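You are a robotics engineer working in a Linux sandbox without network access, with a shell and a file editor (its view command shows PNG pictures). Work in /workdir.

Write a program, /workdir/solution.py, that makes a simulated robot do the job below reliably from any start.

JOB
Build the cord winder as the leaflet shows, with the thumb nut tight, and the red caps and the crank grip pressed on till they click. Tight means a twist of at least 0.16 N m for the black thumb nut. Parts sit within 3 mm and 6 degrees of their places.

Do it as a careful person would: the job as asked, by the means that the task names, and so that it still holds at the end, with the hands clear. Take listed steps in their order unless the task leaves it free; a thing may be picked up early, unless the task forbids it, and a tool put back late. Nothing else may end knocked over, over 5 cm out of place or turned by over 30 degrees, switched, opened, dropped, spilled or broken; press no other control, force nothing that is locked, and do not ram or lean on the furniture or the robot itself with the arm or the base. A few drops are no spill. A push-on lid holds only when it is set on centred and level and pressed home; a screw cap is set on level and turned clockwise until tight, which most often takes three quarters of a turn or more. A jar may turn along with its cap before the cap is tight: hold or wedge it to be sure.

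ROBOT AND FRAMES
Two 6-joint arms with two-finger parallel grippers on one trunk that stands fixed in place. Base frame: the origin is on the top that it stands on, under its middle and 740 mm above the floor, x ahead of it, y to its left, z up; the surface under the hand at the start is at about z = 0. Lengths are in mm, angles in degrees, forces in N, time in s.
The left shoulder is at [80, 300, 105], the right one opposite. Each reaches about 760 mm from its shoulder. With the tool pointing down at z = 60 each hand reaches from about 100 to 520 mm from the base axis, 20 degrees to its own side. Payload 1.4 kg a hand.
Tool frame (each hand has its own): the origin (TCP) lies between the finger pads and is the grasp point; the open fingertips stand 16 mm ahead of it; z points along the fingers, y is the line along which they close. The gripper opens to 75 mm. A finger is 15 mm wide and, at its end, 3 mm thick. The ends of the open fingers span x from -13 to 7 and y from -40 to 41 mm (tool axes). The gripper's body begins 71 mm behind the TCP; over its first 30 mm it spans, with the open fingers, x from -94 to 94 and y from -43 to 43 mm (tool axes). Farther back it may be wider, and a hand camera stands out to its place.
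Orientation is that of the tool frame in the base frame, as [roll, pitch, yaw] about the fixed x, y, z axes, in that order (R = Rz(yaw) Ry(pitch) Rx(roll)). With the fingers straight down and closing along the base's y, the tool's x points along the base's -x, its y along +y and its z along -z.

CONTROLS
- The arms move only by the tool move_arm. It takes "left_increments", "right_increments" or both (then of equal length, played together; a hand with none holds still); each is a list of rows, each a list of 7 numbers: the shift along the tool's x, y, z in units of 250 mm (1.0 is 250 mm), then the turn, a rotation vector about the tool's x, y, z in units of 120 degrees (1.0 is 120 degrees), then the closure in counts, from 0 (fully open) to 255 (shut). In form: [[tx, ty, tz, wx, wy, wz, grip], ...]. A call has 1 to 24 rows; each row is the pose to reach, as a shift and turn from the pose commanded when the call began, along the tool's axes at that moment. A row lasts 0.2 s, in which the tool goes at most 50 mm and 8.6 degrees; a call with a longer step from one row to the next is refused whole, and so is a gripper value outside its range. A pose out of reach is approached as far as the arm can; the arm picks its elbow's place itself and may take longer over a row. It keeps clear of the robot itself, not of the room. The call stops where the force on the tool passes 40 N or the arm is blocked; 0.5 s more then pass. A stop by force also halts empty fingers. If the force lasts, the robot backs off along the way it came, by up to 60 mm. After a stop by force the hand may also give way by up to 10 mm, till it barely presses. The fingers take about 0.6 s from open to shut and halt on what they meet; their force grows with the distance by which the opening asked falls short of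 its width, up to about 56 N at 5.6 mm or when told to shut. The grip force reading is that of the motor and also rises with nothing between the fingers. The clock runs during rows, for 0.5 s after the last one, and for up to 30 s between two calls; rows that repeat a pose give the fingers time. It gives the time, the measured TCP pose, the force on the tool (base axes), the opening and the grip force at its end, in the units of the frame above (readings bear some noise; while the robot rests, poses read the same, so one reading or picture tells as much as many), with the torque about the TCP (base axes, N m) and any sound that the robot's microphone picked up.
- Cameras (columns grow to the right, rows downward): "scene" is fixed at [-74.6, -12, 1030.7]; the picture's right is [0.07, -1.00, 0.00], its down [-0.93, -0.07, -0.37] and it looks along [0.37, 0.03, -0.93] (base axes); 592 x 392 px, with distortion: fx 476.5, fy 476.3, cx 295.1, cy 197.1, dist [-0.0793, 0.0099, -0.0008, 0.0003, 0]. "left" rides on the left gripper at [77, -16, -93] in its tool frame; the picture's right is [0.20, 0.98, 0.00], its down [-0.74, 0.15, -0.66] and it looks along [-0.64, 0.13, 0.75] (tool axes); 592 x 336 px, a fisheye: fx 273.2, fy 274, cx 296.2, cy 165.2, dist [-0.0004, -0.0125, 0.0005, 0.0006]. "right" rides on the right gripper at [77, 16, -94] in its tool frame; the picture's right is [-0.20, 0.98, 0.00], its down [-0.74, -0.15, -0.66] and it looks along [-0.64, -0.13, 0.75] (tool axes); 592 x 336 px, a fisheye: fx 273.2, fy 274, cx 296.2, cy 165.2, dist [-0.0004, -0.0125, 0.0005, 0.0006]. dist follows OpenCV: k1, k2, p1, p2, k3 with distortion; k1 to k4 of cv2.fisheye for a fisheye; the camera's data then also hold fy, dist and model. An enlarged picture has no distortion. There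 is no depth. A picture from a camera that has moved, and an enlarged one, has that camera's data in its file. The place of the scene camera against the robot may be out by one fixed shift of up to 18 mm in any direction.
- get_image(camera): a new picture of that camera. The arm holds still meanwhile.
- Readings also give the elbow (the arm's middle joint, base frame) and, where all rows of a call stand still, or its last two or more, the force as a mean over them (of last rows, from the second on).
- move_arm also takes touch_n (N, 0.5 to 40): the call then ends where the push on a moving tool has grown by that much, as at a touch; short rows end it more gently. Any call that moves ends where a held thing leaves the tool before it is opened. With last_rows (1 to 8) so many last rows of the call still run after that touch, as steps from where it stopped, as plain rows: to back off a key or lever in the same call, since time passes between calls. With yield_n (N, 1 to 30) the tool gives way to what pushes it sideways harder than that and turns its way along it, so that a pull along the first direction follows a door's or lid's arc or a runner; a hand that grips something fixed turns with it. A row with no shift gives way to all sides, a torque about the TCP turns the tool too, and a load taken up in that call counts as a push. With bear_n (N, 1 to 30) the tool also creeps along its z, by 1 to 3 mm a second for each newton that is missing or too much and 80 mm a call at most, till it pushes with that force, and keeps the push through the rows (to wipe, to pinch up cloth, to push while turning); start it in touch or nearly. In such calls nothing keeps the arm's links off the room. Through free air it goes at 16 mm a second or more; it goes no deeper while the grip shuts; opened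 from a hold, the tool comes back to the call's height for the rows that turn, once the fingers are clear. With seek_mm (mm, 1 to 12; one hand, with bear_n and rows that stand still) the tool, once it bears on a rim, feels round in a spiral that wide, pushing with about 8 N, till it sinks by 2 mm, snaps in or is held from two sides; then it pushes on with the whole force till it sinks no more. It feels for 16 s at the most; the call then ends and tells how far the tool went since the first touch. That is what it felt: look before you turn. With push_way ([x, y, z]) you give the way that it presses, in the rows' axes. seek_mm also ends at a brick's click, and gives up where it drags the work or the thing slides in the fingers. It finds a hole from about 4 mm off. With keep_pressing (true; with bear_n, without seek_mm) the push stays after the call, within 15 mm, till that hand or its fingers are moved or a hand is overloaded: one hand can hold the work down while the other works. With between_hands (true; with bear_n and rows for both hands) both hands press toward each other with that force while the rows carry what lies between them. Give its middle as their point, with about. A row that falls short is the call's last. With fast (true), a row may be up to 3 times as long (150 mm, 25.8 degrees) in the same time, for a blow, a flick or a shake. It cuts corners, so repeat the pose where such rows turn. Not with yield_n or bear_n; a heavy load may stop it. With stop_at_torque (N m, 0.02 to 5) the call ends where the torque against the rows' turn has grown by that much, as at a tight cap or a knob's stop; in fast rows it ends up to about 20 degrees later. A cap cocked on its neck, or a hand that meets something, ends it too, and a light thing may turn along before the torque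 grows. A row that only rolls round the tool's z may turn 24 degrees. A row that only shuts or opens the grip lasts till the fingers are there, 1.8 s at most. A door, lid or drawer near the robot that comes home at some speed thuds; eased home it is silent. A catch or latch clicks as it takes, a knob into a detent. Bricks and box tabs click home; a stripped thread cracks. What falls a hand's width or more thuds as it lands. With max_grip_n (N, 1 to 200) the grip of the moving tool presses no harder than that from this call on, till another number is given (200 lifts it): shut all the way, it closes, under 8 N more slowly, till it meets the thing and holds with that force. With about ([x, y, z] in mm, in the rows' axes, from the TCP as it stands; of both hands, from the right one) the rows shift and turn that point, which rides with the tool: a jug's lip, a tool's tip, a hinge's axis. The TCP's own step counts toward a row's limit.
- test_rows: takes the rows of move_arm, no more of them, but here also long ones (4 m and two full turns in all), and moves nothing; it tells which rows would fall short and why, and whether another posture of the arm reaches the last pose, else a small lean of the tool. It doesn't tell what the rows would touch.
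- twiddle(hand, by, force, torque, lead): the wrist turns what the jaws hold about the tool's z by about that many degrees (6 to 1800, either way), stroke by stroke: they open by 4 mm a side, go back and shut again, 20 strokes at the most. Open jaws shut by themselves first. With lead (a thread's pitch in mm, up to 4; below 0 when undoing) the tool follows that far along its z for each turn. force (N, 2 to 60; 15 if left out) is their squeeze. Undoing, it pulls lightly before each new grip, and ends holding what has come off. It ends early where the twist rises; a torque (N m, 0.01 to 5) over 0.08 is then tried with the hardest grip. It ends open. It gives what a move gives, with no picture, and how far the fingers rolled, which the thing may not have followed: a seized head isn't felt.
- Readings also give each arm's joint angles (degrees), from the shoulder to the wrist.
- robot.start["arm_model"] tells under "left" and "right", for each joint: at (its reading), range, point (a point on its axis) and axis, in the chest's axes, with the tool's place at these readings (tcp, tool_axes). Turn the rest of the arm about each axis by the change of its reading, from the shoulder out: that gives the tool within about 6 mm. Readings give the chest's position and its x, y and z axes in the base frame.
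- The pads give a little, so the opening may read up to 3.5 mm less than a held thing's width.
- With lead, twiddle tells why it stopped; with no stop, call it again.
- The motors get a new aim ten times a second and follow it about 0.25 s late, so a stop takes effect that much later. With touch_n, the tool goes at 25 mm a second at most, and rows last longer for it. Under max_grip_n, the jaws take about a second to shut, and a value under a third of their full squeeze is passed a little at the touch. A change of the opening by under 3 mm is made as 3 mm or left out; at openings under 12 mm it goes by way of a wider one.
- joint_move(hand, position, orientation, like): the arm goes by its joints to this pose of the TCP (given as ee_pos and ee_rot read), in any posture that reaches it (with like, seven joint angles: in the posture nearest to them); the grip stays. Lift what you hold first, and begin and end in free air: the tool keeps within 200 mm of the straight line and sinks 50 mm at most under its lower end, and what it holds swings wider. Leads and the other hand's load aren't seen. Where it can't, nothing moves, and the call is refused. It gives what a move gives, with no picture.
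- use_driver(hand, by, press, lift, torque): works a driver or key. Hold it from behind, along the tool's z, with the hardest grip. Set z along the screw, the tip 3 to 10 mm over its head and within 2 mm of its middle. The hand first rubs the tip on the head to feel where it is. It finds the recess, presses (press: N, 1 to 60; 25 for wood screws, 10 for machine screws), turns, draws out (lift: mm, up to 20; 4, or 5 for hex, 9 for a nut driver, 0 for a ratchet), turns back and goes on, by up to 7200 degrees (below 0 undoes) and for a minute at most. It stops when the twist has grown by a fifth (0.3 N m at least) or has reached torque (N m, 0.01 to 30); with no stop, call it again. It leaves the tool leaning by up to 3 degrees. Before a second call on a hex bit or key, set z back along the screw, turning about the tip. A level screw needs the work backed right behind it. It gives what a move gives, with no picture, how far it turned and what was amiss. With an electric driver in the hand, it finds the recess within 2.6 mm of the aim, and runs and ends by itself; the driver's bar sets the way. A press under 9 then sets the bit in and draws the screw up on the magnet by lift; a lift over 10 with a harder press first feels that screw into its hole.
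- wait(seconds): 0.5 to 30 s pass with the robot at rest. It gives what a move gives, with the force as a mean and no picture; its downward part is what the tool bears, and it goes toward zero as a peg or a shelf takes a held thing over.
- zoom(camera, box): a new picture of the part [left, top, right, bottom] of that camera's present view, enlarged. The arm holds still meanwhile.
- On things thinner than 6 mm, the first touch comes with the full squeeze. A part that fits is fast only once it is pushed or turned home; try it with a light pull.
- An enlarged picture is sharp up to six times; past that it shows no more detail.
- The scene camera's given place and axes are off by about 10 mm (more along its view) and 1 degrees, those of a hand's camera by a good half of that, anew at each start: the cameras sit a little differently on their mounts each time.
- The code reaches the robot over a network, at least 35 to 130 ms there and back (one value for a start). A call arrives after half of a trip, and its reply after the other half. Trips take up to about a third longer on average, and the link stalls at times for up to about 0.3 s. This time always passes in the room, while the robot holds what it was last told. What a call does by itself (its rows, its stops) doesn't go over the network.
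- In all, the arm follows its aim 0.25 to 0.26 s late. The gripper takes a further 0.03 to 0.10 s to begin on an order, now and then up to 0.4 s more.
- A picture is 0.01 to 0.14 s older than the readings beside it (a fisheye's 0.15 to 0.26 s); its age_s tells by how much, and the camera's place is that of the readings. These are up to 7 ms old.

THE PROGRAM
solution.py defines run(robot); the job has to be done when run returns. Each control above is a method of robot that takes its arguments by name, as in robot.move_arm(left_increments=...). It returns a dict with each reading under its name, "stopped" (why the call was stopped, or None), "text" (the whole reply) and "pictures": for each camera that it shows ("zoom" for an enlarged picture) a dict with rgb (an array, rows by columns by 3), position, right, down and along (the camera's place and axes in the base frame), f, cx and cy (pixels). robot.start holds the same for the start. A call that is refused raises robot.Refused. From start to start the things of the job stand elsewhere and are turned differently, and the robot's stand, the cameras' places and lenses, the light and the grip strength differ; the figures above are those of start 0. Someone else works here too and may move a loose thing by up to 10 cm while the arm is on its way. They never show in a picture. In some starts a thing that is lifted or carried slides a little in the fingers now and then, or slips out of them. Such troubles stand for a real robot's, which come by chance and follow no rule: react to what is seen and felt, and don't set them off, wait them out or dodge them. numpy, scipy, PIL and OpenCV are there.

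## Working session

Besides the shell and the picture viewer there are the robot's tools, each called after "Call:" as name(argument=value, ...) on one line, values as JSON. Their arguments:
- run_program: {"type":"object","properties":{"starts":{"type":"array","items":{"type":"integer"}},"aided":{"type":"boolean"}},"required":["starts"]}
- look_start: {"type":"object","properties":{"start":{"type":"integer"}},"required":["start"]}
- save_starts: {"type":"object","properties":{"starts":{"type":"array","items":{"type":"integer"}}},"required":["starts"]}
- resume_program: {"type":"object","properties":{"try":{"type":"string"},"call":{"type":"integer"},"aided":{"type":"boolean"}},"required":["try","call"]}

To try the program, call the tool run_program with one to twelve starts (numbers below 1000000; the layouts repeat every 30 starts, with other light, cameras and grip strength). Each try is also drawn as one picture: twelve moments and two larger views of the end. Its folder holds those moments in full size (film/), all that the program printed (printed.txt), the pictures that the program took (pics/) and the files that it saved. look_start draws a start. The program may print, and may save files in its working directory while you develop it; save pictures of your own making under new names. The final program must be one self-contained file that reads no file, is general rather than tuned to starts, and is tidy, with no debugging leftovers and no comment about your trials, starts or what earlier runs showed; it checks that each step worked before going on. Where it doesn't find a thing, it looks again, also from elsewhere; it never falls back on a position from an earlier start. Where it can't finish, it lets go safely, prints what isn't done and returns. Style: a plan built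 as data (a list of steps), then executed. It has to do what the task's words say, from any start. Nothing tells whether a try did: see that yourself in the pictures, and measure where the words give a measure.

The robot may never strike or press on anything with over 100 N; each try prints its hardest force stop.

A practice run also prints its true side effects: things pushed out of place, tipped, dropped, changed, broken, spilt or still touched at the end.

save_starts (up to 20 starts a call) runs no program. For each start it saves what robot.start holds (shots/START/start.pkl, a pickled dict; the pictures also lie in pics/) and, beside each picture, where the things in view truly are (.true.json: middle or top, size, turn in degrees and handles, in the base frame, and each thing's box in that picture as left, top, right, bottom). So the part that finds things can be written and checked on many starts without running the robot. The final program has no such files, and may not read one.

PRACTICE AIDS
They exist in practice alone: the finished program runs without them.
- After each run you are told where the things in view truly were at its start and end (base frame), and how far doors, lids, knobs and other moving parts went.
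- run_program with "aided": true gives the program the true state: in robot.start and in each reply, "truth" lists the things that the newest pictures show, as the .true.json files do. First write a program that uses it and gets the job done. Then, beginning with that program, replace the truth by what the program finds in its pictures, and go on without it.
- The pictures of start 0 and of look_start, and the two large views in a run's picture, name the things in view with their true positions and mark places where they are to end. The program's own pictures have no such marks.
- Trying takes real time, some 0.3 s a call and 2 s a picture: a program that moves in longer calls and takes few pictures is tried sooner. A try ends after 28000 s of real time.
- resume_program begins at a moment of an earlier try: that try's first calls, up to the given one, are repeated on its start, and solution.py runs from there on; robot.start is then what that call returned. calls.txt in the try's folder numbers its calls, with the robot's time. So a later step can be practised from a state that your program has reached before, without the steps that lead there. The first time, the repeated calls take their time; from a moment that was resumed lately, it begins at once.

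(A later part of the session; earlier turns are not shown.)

View /workdir/tmp/a.png

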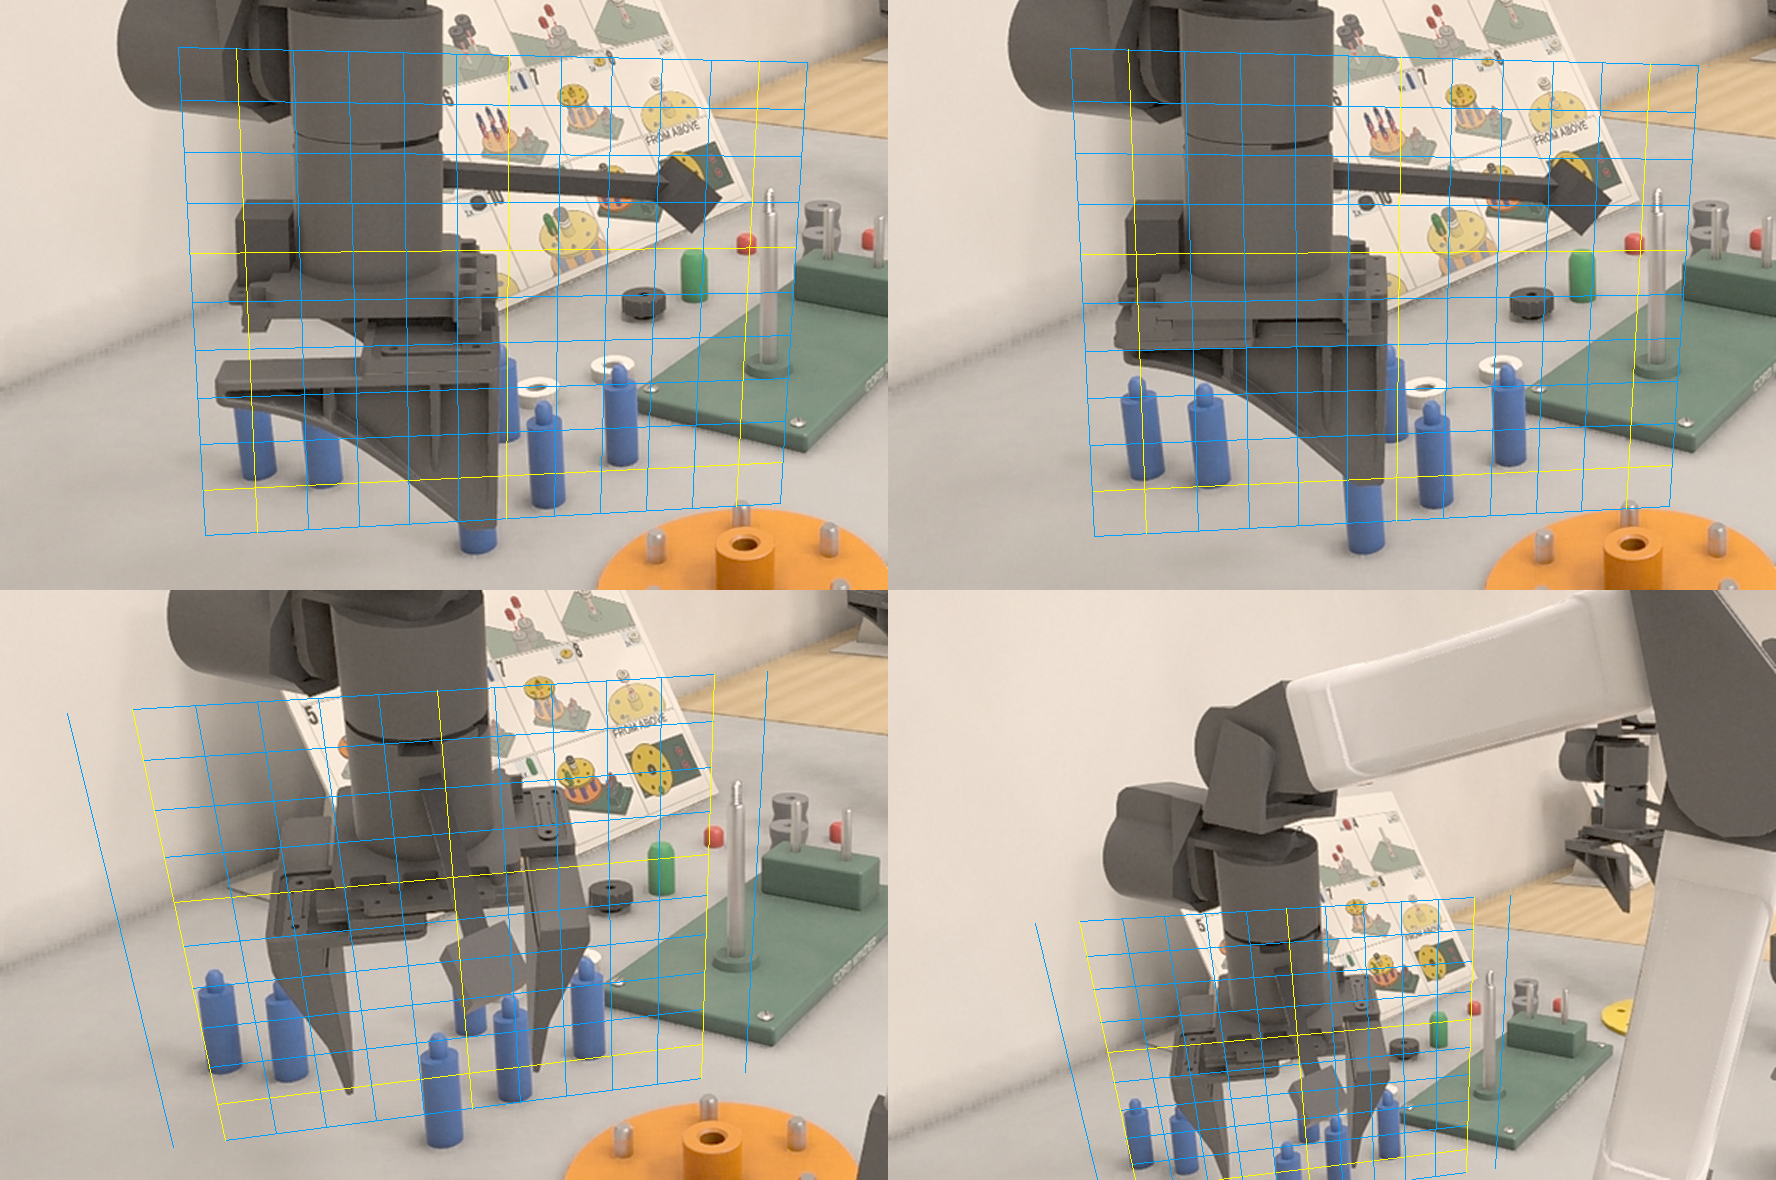

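```bash
cd /workdir && ls -la && ls runs && cat kin.py && cat explib.py
```

```text
total 100
drwxr-xr-x  7 agent agent 4096 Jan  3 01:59 .
drwxr-xr-x 22 root  root  4096 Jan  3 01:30 ..
-rw-r--r--  1 agent agent 3602 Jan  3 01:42 cal1.py
-rw-r--r--  1 agent agent 2116 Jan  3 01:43 cal2.py
-rw-r--r--  1 agent agent 2413 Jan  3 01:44 cal3.py
-rw-r--r--  1 agent agent 1036 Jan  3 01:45 cal4.py
-rw-r--r--  1 agent agent 3017 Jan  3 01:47 cal5.py
-rw-r--r--  1 agent agent 1981 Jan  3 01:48 cal6.py
-rw-r--r--  1 agent agent 5365 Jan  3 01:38 explib.py
-rw-r--r--  1 agent agent 1112 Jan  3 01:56 fing0.py
-rw-r--r--  1 agent agent 3697 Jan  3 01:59 fing1.py
-rw-r--r--  1 agent agent 1084 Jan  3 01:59 hand0.py
-rw-r--r--  1 agent agent 1218 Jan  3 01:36 kin.py
-rw-r--r--  1 agent agent 1592 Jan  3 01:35 kin0.py
-rw-r--r--  1 agent agent  532 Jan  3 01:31 mont.py
drwxr-xr-x  2 agent agent 4096 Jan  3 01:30 pics
drwxr-xr-x 14 agent agent 4096 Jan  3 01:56 runs
drwxr-xr-x 12 agent agent 4096 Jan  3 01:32 shots
-rw-r--r--  1 agent agent 6529 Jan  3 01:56 solution.py
drwxr-xr-x  3 agent agent 4096 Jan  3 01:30 start0
drwxr-xr-x  2 agent agent 4096 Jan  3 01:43 tmp
-rw-r--r--  1 agent agent 5635 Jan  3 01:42 vis0.py
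001_start0
003_start0
004_start0
004_start7
005_start0
005_start7
006_start1
006_start2
006_start3
006_start4
006_start5
006_start7
import numpy as np
from scipy.spatial.transform import Rotation as Rot
R0=np.diag([-1.,1,-1])
def rx(a): return Rot.from_euler('x',a,degrees=True).as_matrix()
def ry(a): return Rot.from_euler('y',a,degrees=True).as_matrix()
def rz(a): return Rot.from_euler('z',a,degrees=True).as_matrix()
SIDE={'left':1,'right':-1}
def fk(hand,q):
    s=SIDE[hand]
    A=rz(-s*q[0]); p=np.array([60,300*s,105.])+A@[20,0,0]
    A=A@ry(q[1]); p=p+A@[0,0,264]
    A=A@ry(q[2]-90); p=p+A@[245,0,60]
    A=A@ry(q[3]-90); p=p+A@[0,0,-74]
    A=A@rx(s*(q[4]-90))@rz(s*q[5])@R0
    return p+A@[44,0,166.25],A
def ik(hand,p,R):
    s=SIDE[hand]
    W=np.array(p)-R@[44,0,166.25]-[60,300*s,105.]
    a1=np.degrees(np.arctan2(W[1],W[0]))
    ph,a5,a6=Rot.from_matrix(rz(-a1)@R@R0).as_euler('YXZ',degrees=True)
    J=rz(-a1)@W+ry(ph)@[0,0,74]-[20,0,0]
    d=np.hypot(J[0],J[2]); l1=264; l2=np.hypot(245,60)
    c=(l1*l1+d*d-l2*l2)/(2*l1*d)
    if abs(c)>1: return np.full(6,np.nan)
    q2=np.degrees(np.arctan2(J[0],J[2])-np.arccos(c))
    F=J-ry(q2)@[0,0,264]
    q23=np.degrees(np.arctan2(F[0],F[2])+np.arctan2(60,245))
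    return np.array([-s*a1,q2,q23-q2,ph+180-q23,90+s*a5,s*a6])
def ori(az,tilt,side=0): return rz(az)@ry(-tilt)@rx(side)@R0
import numpy as np
from scipy.spatial.transform import Rotation as Rot
R0=np.diag([-1.,1,-1])
def rx(a): return Rot.from_euler('x',a,degrees=True).as_matrix()
def ry(a): return Rot.from_euler('y',a,degrees=True).as_matrix()
def rz(a): return Rot.from_euler('z',a,degrees=True).as_matrix()
SIDE={'left':1,'right':-1}
def fk(hand,q):
    s=SIDE[hand]
    A=rz(-s*q[0]); p=np.array([60,300*s,105.])+A@[20,0,0]
    A=A@ry(q[1]); p=p+A@[0,0,264]
    A=A@ry(q[2]-90); p=p+A@[245,0,60]
    A=A@ry(q[3]-90); p=p+A@[0,0,-74]
    A=A@rx(s*(q[4]-90))@rz(s*q[5])@R0
    return p+A@[44,0,166.25],A
def ik(hand,p,R):
    s=SIDE[hand]
    W=np.array(p)-R@[44,0,166.25]-[60,300*s,105.]
    a1=np.degrees(np.arctan2(W[1],W[0]))
    ph,a5,a6=Rot.from_matrix(rz(-a1)@R@R0).as_euler('YXZ',degrees=True)
    J=rz(-a1)@W+ry(ph)@[0,0,74]-[20,0,0]
    d=np.hypot(J[0],J[2]); l1=264; l2=np.hypot(245,60)
    c=(l1*l1+d*d-l2*l2)/(2*l1*d)
    if abs(c)>1: return np.full(6,np.nan)
    q2=np.degrees(np.arctan2(J[0],J[2])-np.arccos(c))
    F=J-ry(q2)@[0,0,264]
    q23=np.degrees(np.arctan2(F[0],F[2])+np.arctan2(60,245))
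    return np.array([-s*a1,q2,q23-q2,ph+180-q23,90+s*a5,s*a6])
def ori(az,tilt,side=0): return rz(az)@ry(-tilt)@rx(side)@R0
import pickle, time, cv2
np.set_printoptions(precision=1,suppress=True,linewidth=200)
def R_of(rpy): return Rot.from_euler('xyz', rpy, degrees=True).as_matrix()
LOG=[]
LO=np.array([-140,-80,5,-85,5,-115]); HI=np.array([165,110,170,86,175,115])
class Arm:
    def __init__(s, robot, name):
        s.robot, s.name = robot, name
        s.last = robot.start
        s.p, s.R = s.read(); s.grip=0
        c=robot.start['pictures'].get(name)
        if c is not None:
            s.lens=c
            s.cp=s.R.T@(c['position']-s.p); s.cR=s.R.T@np.array([c['right'],c['down'],c['along']]).T
    def read(s):
        return np.array(s.last[s.name+'_ee_pos']), R_of(s.last[s.name+'_ee_rot'])
    def q(s): return np.delete(s.last[s.name+'_joint angles'],2)
    def send(s, poses, grip=None, quiet=False, **kw):
        grip = s.grip if grip is None else grip
        s.grip=grip
        while poses:
            part,poses=poses[:24],poses[24:]
            rows=[[float(v) for v in (*(s.R.T@(p-s.p)/250), *(Rot.from_matrix(s.R.T@R).as_rotvec(degrees=True)/120), grip)] for p,R in part]
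            t=time.time()
            r = s.robot.move_arm(**{s.name+'_increments': rows}, **kw)
            s.p,s.R=part[-1]; s.last=r
            LOG.append(dict(kind='move',hand=s.name,cmd=(s.p,s.R),kw=kw,read={k:v for k,v in r.items() if k!='pictures'}))
            if not quiet: s.show(r,t)
        return r
    def show(s,r,t):
        q,Q=s.read()
        extra=[l for l in r['text'].split('\n') if not l.startswith(('left_','right_','t:','chest','left joints allow','right joints allow'))]
        print(s.name,'cmd',s.p,'err',q-s.p,'rot',Rot.from_matrix(Q@s.R.T).as_rotvec(degrees=True),'dq',s.q()-ik(s.name,s.p,s.R),'F',r[s.name+'_force'],'w',r[s.name+'_width'],r['stopped'],'t',r['t'],'%.2fs'%(time.time()-t),extra)
    def jgo(s, p, R, grip=None, hold=1, **kw):
        q0=ik(s.name,s.p,s.R); q1=ik(s.name,p,R)
        assert np.all(q1>LO) and np.all(q1<HI), (p,q1)
        n=1
        while True:
            P=[fk(s.name,q0+(q1-q0)*k/n) for k in range(n+1)]
            if all(np.linalg.norm(a[0]-b[0])<40 and Rot.from_matrix(a[1].T@b[1]).magnitude()<np.radians(8) for a,b in zip(P,P[1:])): break
            n+=1
        return s.send(P[1:]+[P[-1]]*hold,grip,**kw)
    def go(s, p, R=None, grip=None, step=30, hold=1, **kw):
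        R = s.R if R is None else R
        p=np.array(p,float); w=Rot.from_matrix(s.R.T@R).as_rotvec()
        n=max(1,int(np.ceil(max(np.linalg.norm(p-s.p)/step, np.degrees(np.linalg.norm(w))/8))))
        P=[(s.p+(p-s.p)*k/n, s.R@Rot.from_rotvec(w*k/n).as_matrix()) for k in range(1,n+1)]
        return s.send(P+[P[-1]]*hold,grip,**kw)
    def pic(s, box=None, cam=None, tag=''):
        cam = cam or s.name
        r = s.robot.get_image(camera=cam) if box is None else s.robot.zoom(camera=cam, box=[float(b) for b in box])
        p = list(r['pictures'].values())[0]
        LOG.append(dict(kind='pic',tag=tag, hand=cam, box=box, pic=p, read={k:v for k,v in s.last.items() if k not in('pictures',)}))
        return p
    def look(s, P, half, tag=''):
        p,R=s.read(); v=(R@s.cR).T@(np.array(P)-p-R@s.cp)
        c=s.lens; K=np.array([[c['f'],0,c['cx']],[0,c['fy'],c['cy']],[0,0,1]])
        u=cv2.fisheye.projectPoints(v.reshape(1,1,3),np.zeros(3),np.zeros(3),K,np.array(c['dist']))[0].ravel()
        box=[max(0,u[0]-half),max(0,u[1]-half),min(592,u[0]+half),min(336,u[1]+half)]
        if box[2]-box[0]<20 or box[3]-box[1]<20: print('off',u); return None
        return s.pic(box,tag=tag)
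def scene_zoom(robot,P,halfmm,tag=''):
    c=robot.start['pictures']['scene']; v=np.array([c['right'],c['down'],c['along']])@(np.array(P)-c['position'])
    K=np.array([[c['f'],0,c['cx']],[0,c['fy'],c['cy']],[0,0,1]])
    u=cv2.projectPoints(v.reshape(1,1,3),np.zeros(3),np.zeros(3),K,np.array(c['dist'],float))[0].ravel()
    h=halfmm*c['f']/v[2]
    box=[float(x) for x in (max(0,u[0]-h),max(0,u[1]-h*.66),min(592,u[0]+h),min(392,u[1]+h*.66))]
    p=robot.zoom(camera='scene',box=box)['pictures']['zoom']
    LOG.append(dict(kind='pic',tag=tag,hand='scene',box=box,pic=p))
def save(): pickle.dump(LOG,open('log.pkl','wb'))
```

```bash
cd /workdir && cat vis0.py && cat fing1.py
```

```text
import numpy as np, cv2, pickle
from scipy.spatial import ConvexHull
from scipy.spatial.transform import Rotation as Rot
from kin import *
np.set_printoptions(precision=2,suppress=True,linewidth=200)
def rv(w): return Rot.from_rotvec(w).as_matrix()
def lathe(profile,at=(0,0),n=40):
    a=np.arange(n)*2*np.pi/n
    return np.vstack([np.c_[at[0]+r*np.cos(a),at[1]+r*np.sin(a),np.full(n,z)] for r,z in profile])
def rbox(lo,hi,r):
    d=[np.array(v,float) for v in [(1,0,0),(0,1,0),(0,0,1),(1,1,0),(1,0,1),(0,1,1),(1,1,1),(1,.41,0),(.41,1,0),(1,0,.41),(.41,0,1),(0,1,.41),(0,.41,1)]]
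    d=np.array([v/np.linalg.norm(v) for v in d]); lo,hi=np.array(lo,float),np.array(hi,float)
    return np.vstack([(lo+hi)/2+np.array(s)*((hi-lo)/2-r+d*r) for s in [(a,b,c) for a in(-1,1) for b in(-1,1) for c in(-1,1)]])
class Solid:
    def __init__(s,v,col,use=True,crease=False):
        s.v=np.array(v,float); s.col=col; s.use=use; s.crease=crease
        h=ConvexHull(s.v); s.eq=h.equations
        f=np.repeat(np.arange(len(h.simplices)),3); k=np.tile([0,1,2],len(h.simplices)); g=h.neighbors.ravel()
        a,b=h.simplices[f,(k+1)%3],h.simplices[f,(k+2)%3]
        dot=np.sum(s.eq[f,:3]*s.eq[g,:3],1); m=(f<g)&(dot<1-1e-9)
        s.e=np.c_[a,b][m]; s.ef=np.c_[f,g][m]; s.sharp=dot[m]<0.8
        s.pl=s.eq[np.unique(np.round(s.eq,5),axis=0,return_index=True)[1]]
        s.c=s.v.mean(0); s.rad=np.linalg.norm(s.v-s.c,axis=1).max()
    def enter(s,o,D):
        t=np.full(len(D),np.inf); w=s.c-o; b=D@w
        near=np.flatnonzero(w@w-b*b<s.rad**2)
        if len(near):
            den=D[near]@s.pl[:,:3].T; num=-(s.pl[:,:3]@o+s.pl[:,3]); den[np.abs(den)<1e-9]=1e-9
            tt=num/den; ti=np.where(den<0,tt,-np.inf).max(1); to=np.where(den>0,tt,np.inf).min(1)
            t[near]=np.where((ti<to)&(to>0),ti,np.inf)
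        return t
class Body:
    def __init__(s,solids,p=(0,0,0),R=np.eye(3)): s.solids,s.p,s.R=solids,np.array(p,float),np.array(R)
class View:
    def __init__(s,pic):
        s.rgb=pic['rgb']; s.f,s.cx,s.cy=pic['f'],pic['cx'],pic['cy']
        s.p=np.array(pic['position'],float); s.R=Rot.from_matrix(np.array([pic['right'],pic['down'],pic['along']]).T).as_matrix()
        s.p0,s.R0=s.p.copy(),s.R.copy()
        s.img=cv2.GaussianBlur(s.rgb.astype(np.float32),(0,0),0.7)
    def proj(s,X):
        Y=(np.atleast_2d(X)-s.p)@s.R; z=np.maximum(Y[:,2],1e-3)
        return np.c_[s.f*Y[:,0]/z+s.cx,s.f*Y[:,1]/z+s.cy]
    def rays(s,U):
        U=np.atleast_2d(U); D=np.c_[(U[:,0]-s.cx)/s.f,(U[:,1]-s.cy)/s.f,np.ones(len(U))]@s.R.T
        return D/np.linalg.norm(D,axis=1)[:,None]
def cast(view,bodies,U):
    D=view.rays(U); best=np.full(len(D),np.inf); who=np.full(len(D),-1); k=0
    for b in bodies:
        o=(view.p-b.p)@b.R; Db=D@b.R
        for s in b.solids:
            t=s.enter(o,Db); m=t<best; best[m]=t[m]; who[m]=k; k+=1
    return best,who
def samples(view,bodies,gap=5):
    out=[]; k=-1; H,W=view.rgb.shape[:2]; cols=[]
    for bi,b in enumerate(bodies):
        o=(view.p-b.p)@b.R
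        for si,s in enumerate(b.solids):
            k+=1; cols.append(s.col)
            if not s.use: continue
            fr=s.eq[:,:3]@o+s.eq[:,3]>0; fa,fb=fr[s.ef[:,0]],fr[s.ef[:,1]]
            m=(fa!=fb)|(fa&fb&s.sharp&s.crease); e=s.e[m]; cr=(fa&fb)[m]
            A,B=s.v[e[:,0]],s.v[e[:,1]]
            ln=view.f*np.linalg.norm(np.cross(A-o,B-o),axis=1)/np.linalg.norm(A-o,axis=1)/np.linalg.norm(B-o,axis=1)
            cum=np.r_[0,np.cumsum(ln)]; at=np.arange(gap/2,cum[-1],gap)
            if not len(at): continue
            j=np.searchsorted(cum,at)-1; t=(at-cum[j])/ln[j]
            X=A[j]+(B[j]-A[j])*t[:,None]
            n=np.cross(A[j]-o,B[j]-o); n*=np.sign(np.sum(n*(X-s.c),1))[:,None]
            n=(n@b.R.T@view.R)[:,:2]; n/=np.linalg.norm(n,axis=1)[:,None]+1e-12
            out.append(np.c_[X@b.R.T+b.p,n,np.full(len(X),bi),np.full(len(X),si),np.full(len(X),k),e[j],t,cr[j]])
    S=np.vstack(out); U=view.proj(S[:,:3])
    m=(U[:,0]>6)&(U[:,0]<W-7)&(U[:,1]>6)&(U[:,1]<H-7)&(((S[:,:3]-view.p)@view.R)[:,2]>10); S,U=S[m],U[m]
    dist=np.linalg.norm(S[:,:3]-view.p,axis=1)
    ti,wi=cast(view,bodies,U-S[:,3:5]*1.0); to,wo=cast(view,bodies,U+S[:,3:5]*1.5)
    cols=np.array(cols+['none'])
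    m=(wi==S[:,7])&((S[:,11]>0)|((to>dist-1.0)|(cols[wo]!=cols[wi])&(to>dist-8)))
    S=S[m]
    return dict(X=S[:,:3],n=S[:,3:5],U=U[m],body=S[:,5].astype(int),solid=S[:,6].astype(int),e=S[:,8:10].astype(int),t=S[:,10],crease=S[:,11]>0,cin=cols[wi[m]],cout=cols[wo[m]],gapz=(to-dist)[m])
def profiles(img,U,n,w,along=(-1.5,0,1.5)):
    s=np.arange(-w,w+.01,.5); T=np.c_[-n[:,1],n[:,0]]; acc=0
    for a in along:
        P=(U+T*a)[:,None,:]+n[:,None,:]*s[None,:,None]
        acc=acc+cv2.remap(img,P[...,0].astype(np.float32),P[...,1].astype(np.float32),cv2.INTER_LINEAR,borderMode=cv2.BORDER_REPLICATE)
    return s,acc/len(along)
def peak(s,g,sig):
    sc=g*np.exp(-.5*(s/sig)**2); ism=np.zeros_like(g,bool); ism[:,1:-1]=(g[:,1:-1]>=g[:,:-2])&(g[:,1:-1]>g[:,2:])
    j=np.clip(np.argmax(np.where(ism,sc,-1),1),1,len(s)-2); i=np.arange(len(g))
    a,b,c=g[i,j-1],g[i,j],g[i,j+1]
    return s[j]+.25*(a-c)/np.minimum(a-2*b+c,-1e-6)*ism[i,j], b*ism[i,j]
def jac(view,X,n):
    Y=(X-view.p)@view.R
    g=view.f/Y[:,2:]*np.c_[n,-(n[:,0]*Y[:,0]+n[:,1]*Y[:,1])/Y[:,2]]
    return g@view.R.T
def draw(view,S,d=None,scale=2,w=None):
    im=cv2.resize(view.rgb,None,fx=scale,fy=scale,interpolation=cv2.INTER_CUBIC).copy()
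    for k,u in enumerate(S['U']):
        cv2.circle(im,tuple(np.round(((u+.5)*scale-.5)*16).astype(int)),16,(255,0,255) if w is None or w[k]>0.2 else (0,255,255),-1,cv2.LINE_AA,4)
    return im
from vis0 import *
from PIL import Image
def R_of(r): return Rot.from_euler('xyz',r,degrees=True).as_matrix()
F=dict(xt=7.,xb=-7.,zt=16.,zb=16.,yt=2.6,ytb=2.6,zk=-13,xk=8.,yk=7.,xkb=-24,ykb=5.,zu=-47,xu=8.5,yu=22.,xub=-55,zub=-42,yi=2.5,zr=-62,xr=9.,yr=24.,xrb=-62,yib=2.0)
def fverts(g):
    yi=lambda z: g['yi']*(16-z)/70; yb=lambda z: g['yib']*(16-z)/70
    tip=[(g['xt'],0,g['zt']),(g['xt'],g['yt'],g['zt']),(g['xb'],0,g['zb']),(g['xb'],g['ytb'],g['zb'])]
    kink=[(g['xk'],yi(g['zk']),g['zk']),(g['xk'],g['yk'],g['zk']),(g['xkb'],yb(g['zk']),g['zk']),(g['xkb'],g['ykb'],g['zk'])]
    up=[(g['xu'],yi(g['zu']),g['zu']),(g['xu'],g['yu'],g['zu']),(g['xub'],yb(g['zub']),g['zub']),(g['xub'],8,g['zub'])]
    root=[(g['xr'],yi(g['zr']),g['zr']),(g['xr'],g['yr'],g['zr']),(g['xrb'],yb(g['zr']),g['zr']),(g['xrb'],g['yr']-4,g['zr'])]
    return [np.array(v) for v in (tip+kink,kink+up,up+root)]
def fingers(g,w):
    return Body([Solid(v*[1,s,1]+[0,s*w/2,0],'dark') for s in(1,-1) for v in fverts(g)])
def darkness(v):
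    l=np.log(v.img.max(2)+6); return l
groups=[]
for s in (7,1,2,3,4,5,0):
    L=[e for e in pickle.load(open(f'runs/{"006" if s else "005"}_start{s}/log.pkl','rb')) if e['kind']=='pic' and e['tag']=='fing']
    for h in('left','right'):
        vs=[]
        for e in [e for e in L if e['hand']==h][:2]:
            v=View(e['pic']); r=e['read']; tp,tR=np.array(r[h+'_ee_pos']),R_of(r[h+'_ee_rot'])
            v.p=tR.T@(v.p-tp); v.R=tR.T@v.R; v.w=r[h+'_width']; v.dk=darkness(v); vs.append(v)
        groups.append((s,h,vs,vs[0].p.copy(),vs[0].R.copy()))
keys=[k for k in F if k not in('zt',)]
def meas(v,S,w):
    s,P=profiles(v.dk if w>3 else v.img.mean(2)/80,S['U'],S['n'],w+1); g=P[:,2:]-P[:,:-2]
    d,a=peak(s[1:-1],g,w); return d,(a>.12)&(S['X'][:,2]>-56)&(S['cout']=='none')
g=dict(F)
for it,w in enumerate([50,40,30,20,14,10,8,6,6,5,4,4,3,3,3,2,2,2,2]):
    V0=fverts(g); dV=[[(a-b)/.01 for a,b in zip(fverts({**g,k:g[k]+.01}),V0)] for k in keys]
    H=np.eye(len(keys))*20.; bb=-20*np.array([g[k]-F[k] for k in keys])*.2; keep=[]
    for s,h,vs,p0,R0_ in groups:
        Js=[];Gs=[];ds=[];ws=[]
        for v in vs:
            v.p,v.R=vs[0].p,vs[0].R
            S=samples(v,[fingers(g,v.w)],4); d,ok=meas(v,S,w)
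            gr=jac(v,S['X'],S['n']); Jg=np.zeros((len(d),len(keys)))
            for si in np.unique(S['solid']):
                m=S['solid']==si; e=S['e'][m]; t=S['t'][m][:,None]; sg=[1,1 if si<3 else -1,1]
                for k in range(len(keys)): Jg[m,k]=np.sum(gr[m]*sg*(dV[k][si%3][e[:,0]]*(1-t)+dV[k][si%3][e[:,1]]*t),1)
            wt=ok*np.clip(1-(d/w)**2,0,1)**2; v.S,v.wt,v.d=S,wt,d
            Js.append(-np.c_[gr,np.cross(S['X']-v.p,gr)]);Gs.append(Jg);ds.append(d);ws.append(wt/(w*w/4))
        Jc,Jg,d,wt=np.vstack(Js),np.vstack(Gs),np.concatenate(ds),np.concatenate(ws)
        Pr=np.diag([1/6**2]*3+[1/.008**2]*3)*1; dev=np.r_[vs[0].p-p0,Rot.from_matrix(vs[0].R@R0_.T).as_rotvec()]
        A=np.linalg.inv(Jc.T@(Jc*wt[:,None])+Pr); C=Jc.T@(Jg*wt[:,None]); bc=Jc.T@(wt*d)-Pr@dev
        keep.append((A,C,bc)); H+=Jg.T@(Jg*wt[:,None])-C.T@A@C; bb+=Jg.T@(wt*d)-C.T@A@bc
    x=np.linalg.solve(H,bb)*(it>5)
    for k,dx in zip(keys,x): g[k]+=dx
    for (s,h,vs,p0,R0_),(A,C,bc) in zip(groups,keep):
        y=A@(bc-C@x); vs[0].p=vs[0].p+y[:3]; vs[0].R=rv(y[3:])@vs[0].R
print({k:round(float(x),2) for k,x in g.items()})
for s,h,vs,p0,R0_ in groups:
    print(s,h,vs[0].p-p0,Rot.from_matrix(vs[0].R@R0_.T).as_rotvec(degrees=True),'cam frame',(vs[0].p-p0)@R0_,np.array([v.wt.mean() for v in vs]),np.median(np.abs(vs[0].d[vs[0].wt>0])).round(2))
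Image.fromarray(np.hstack([draw(v,v.S,scale=1,w=v.wt) for v in groups[3][2]])).save('tmp/a.png')
```

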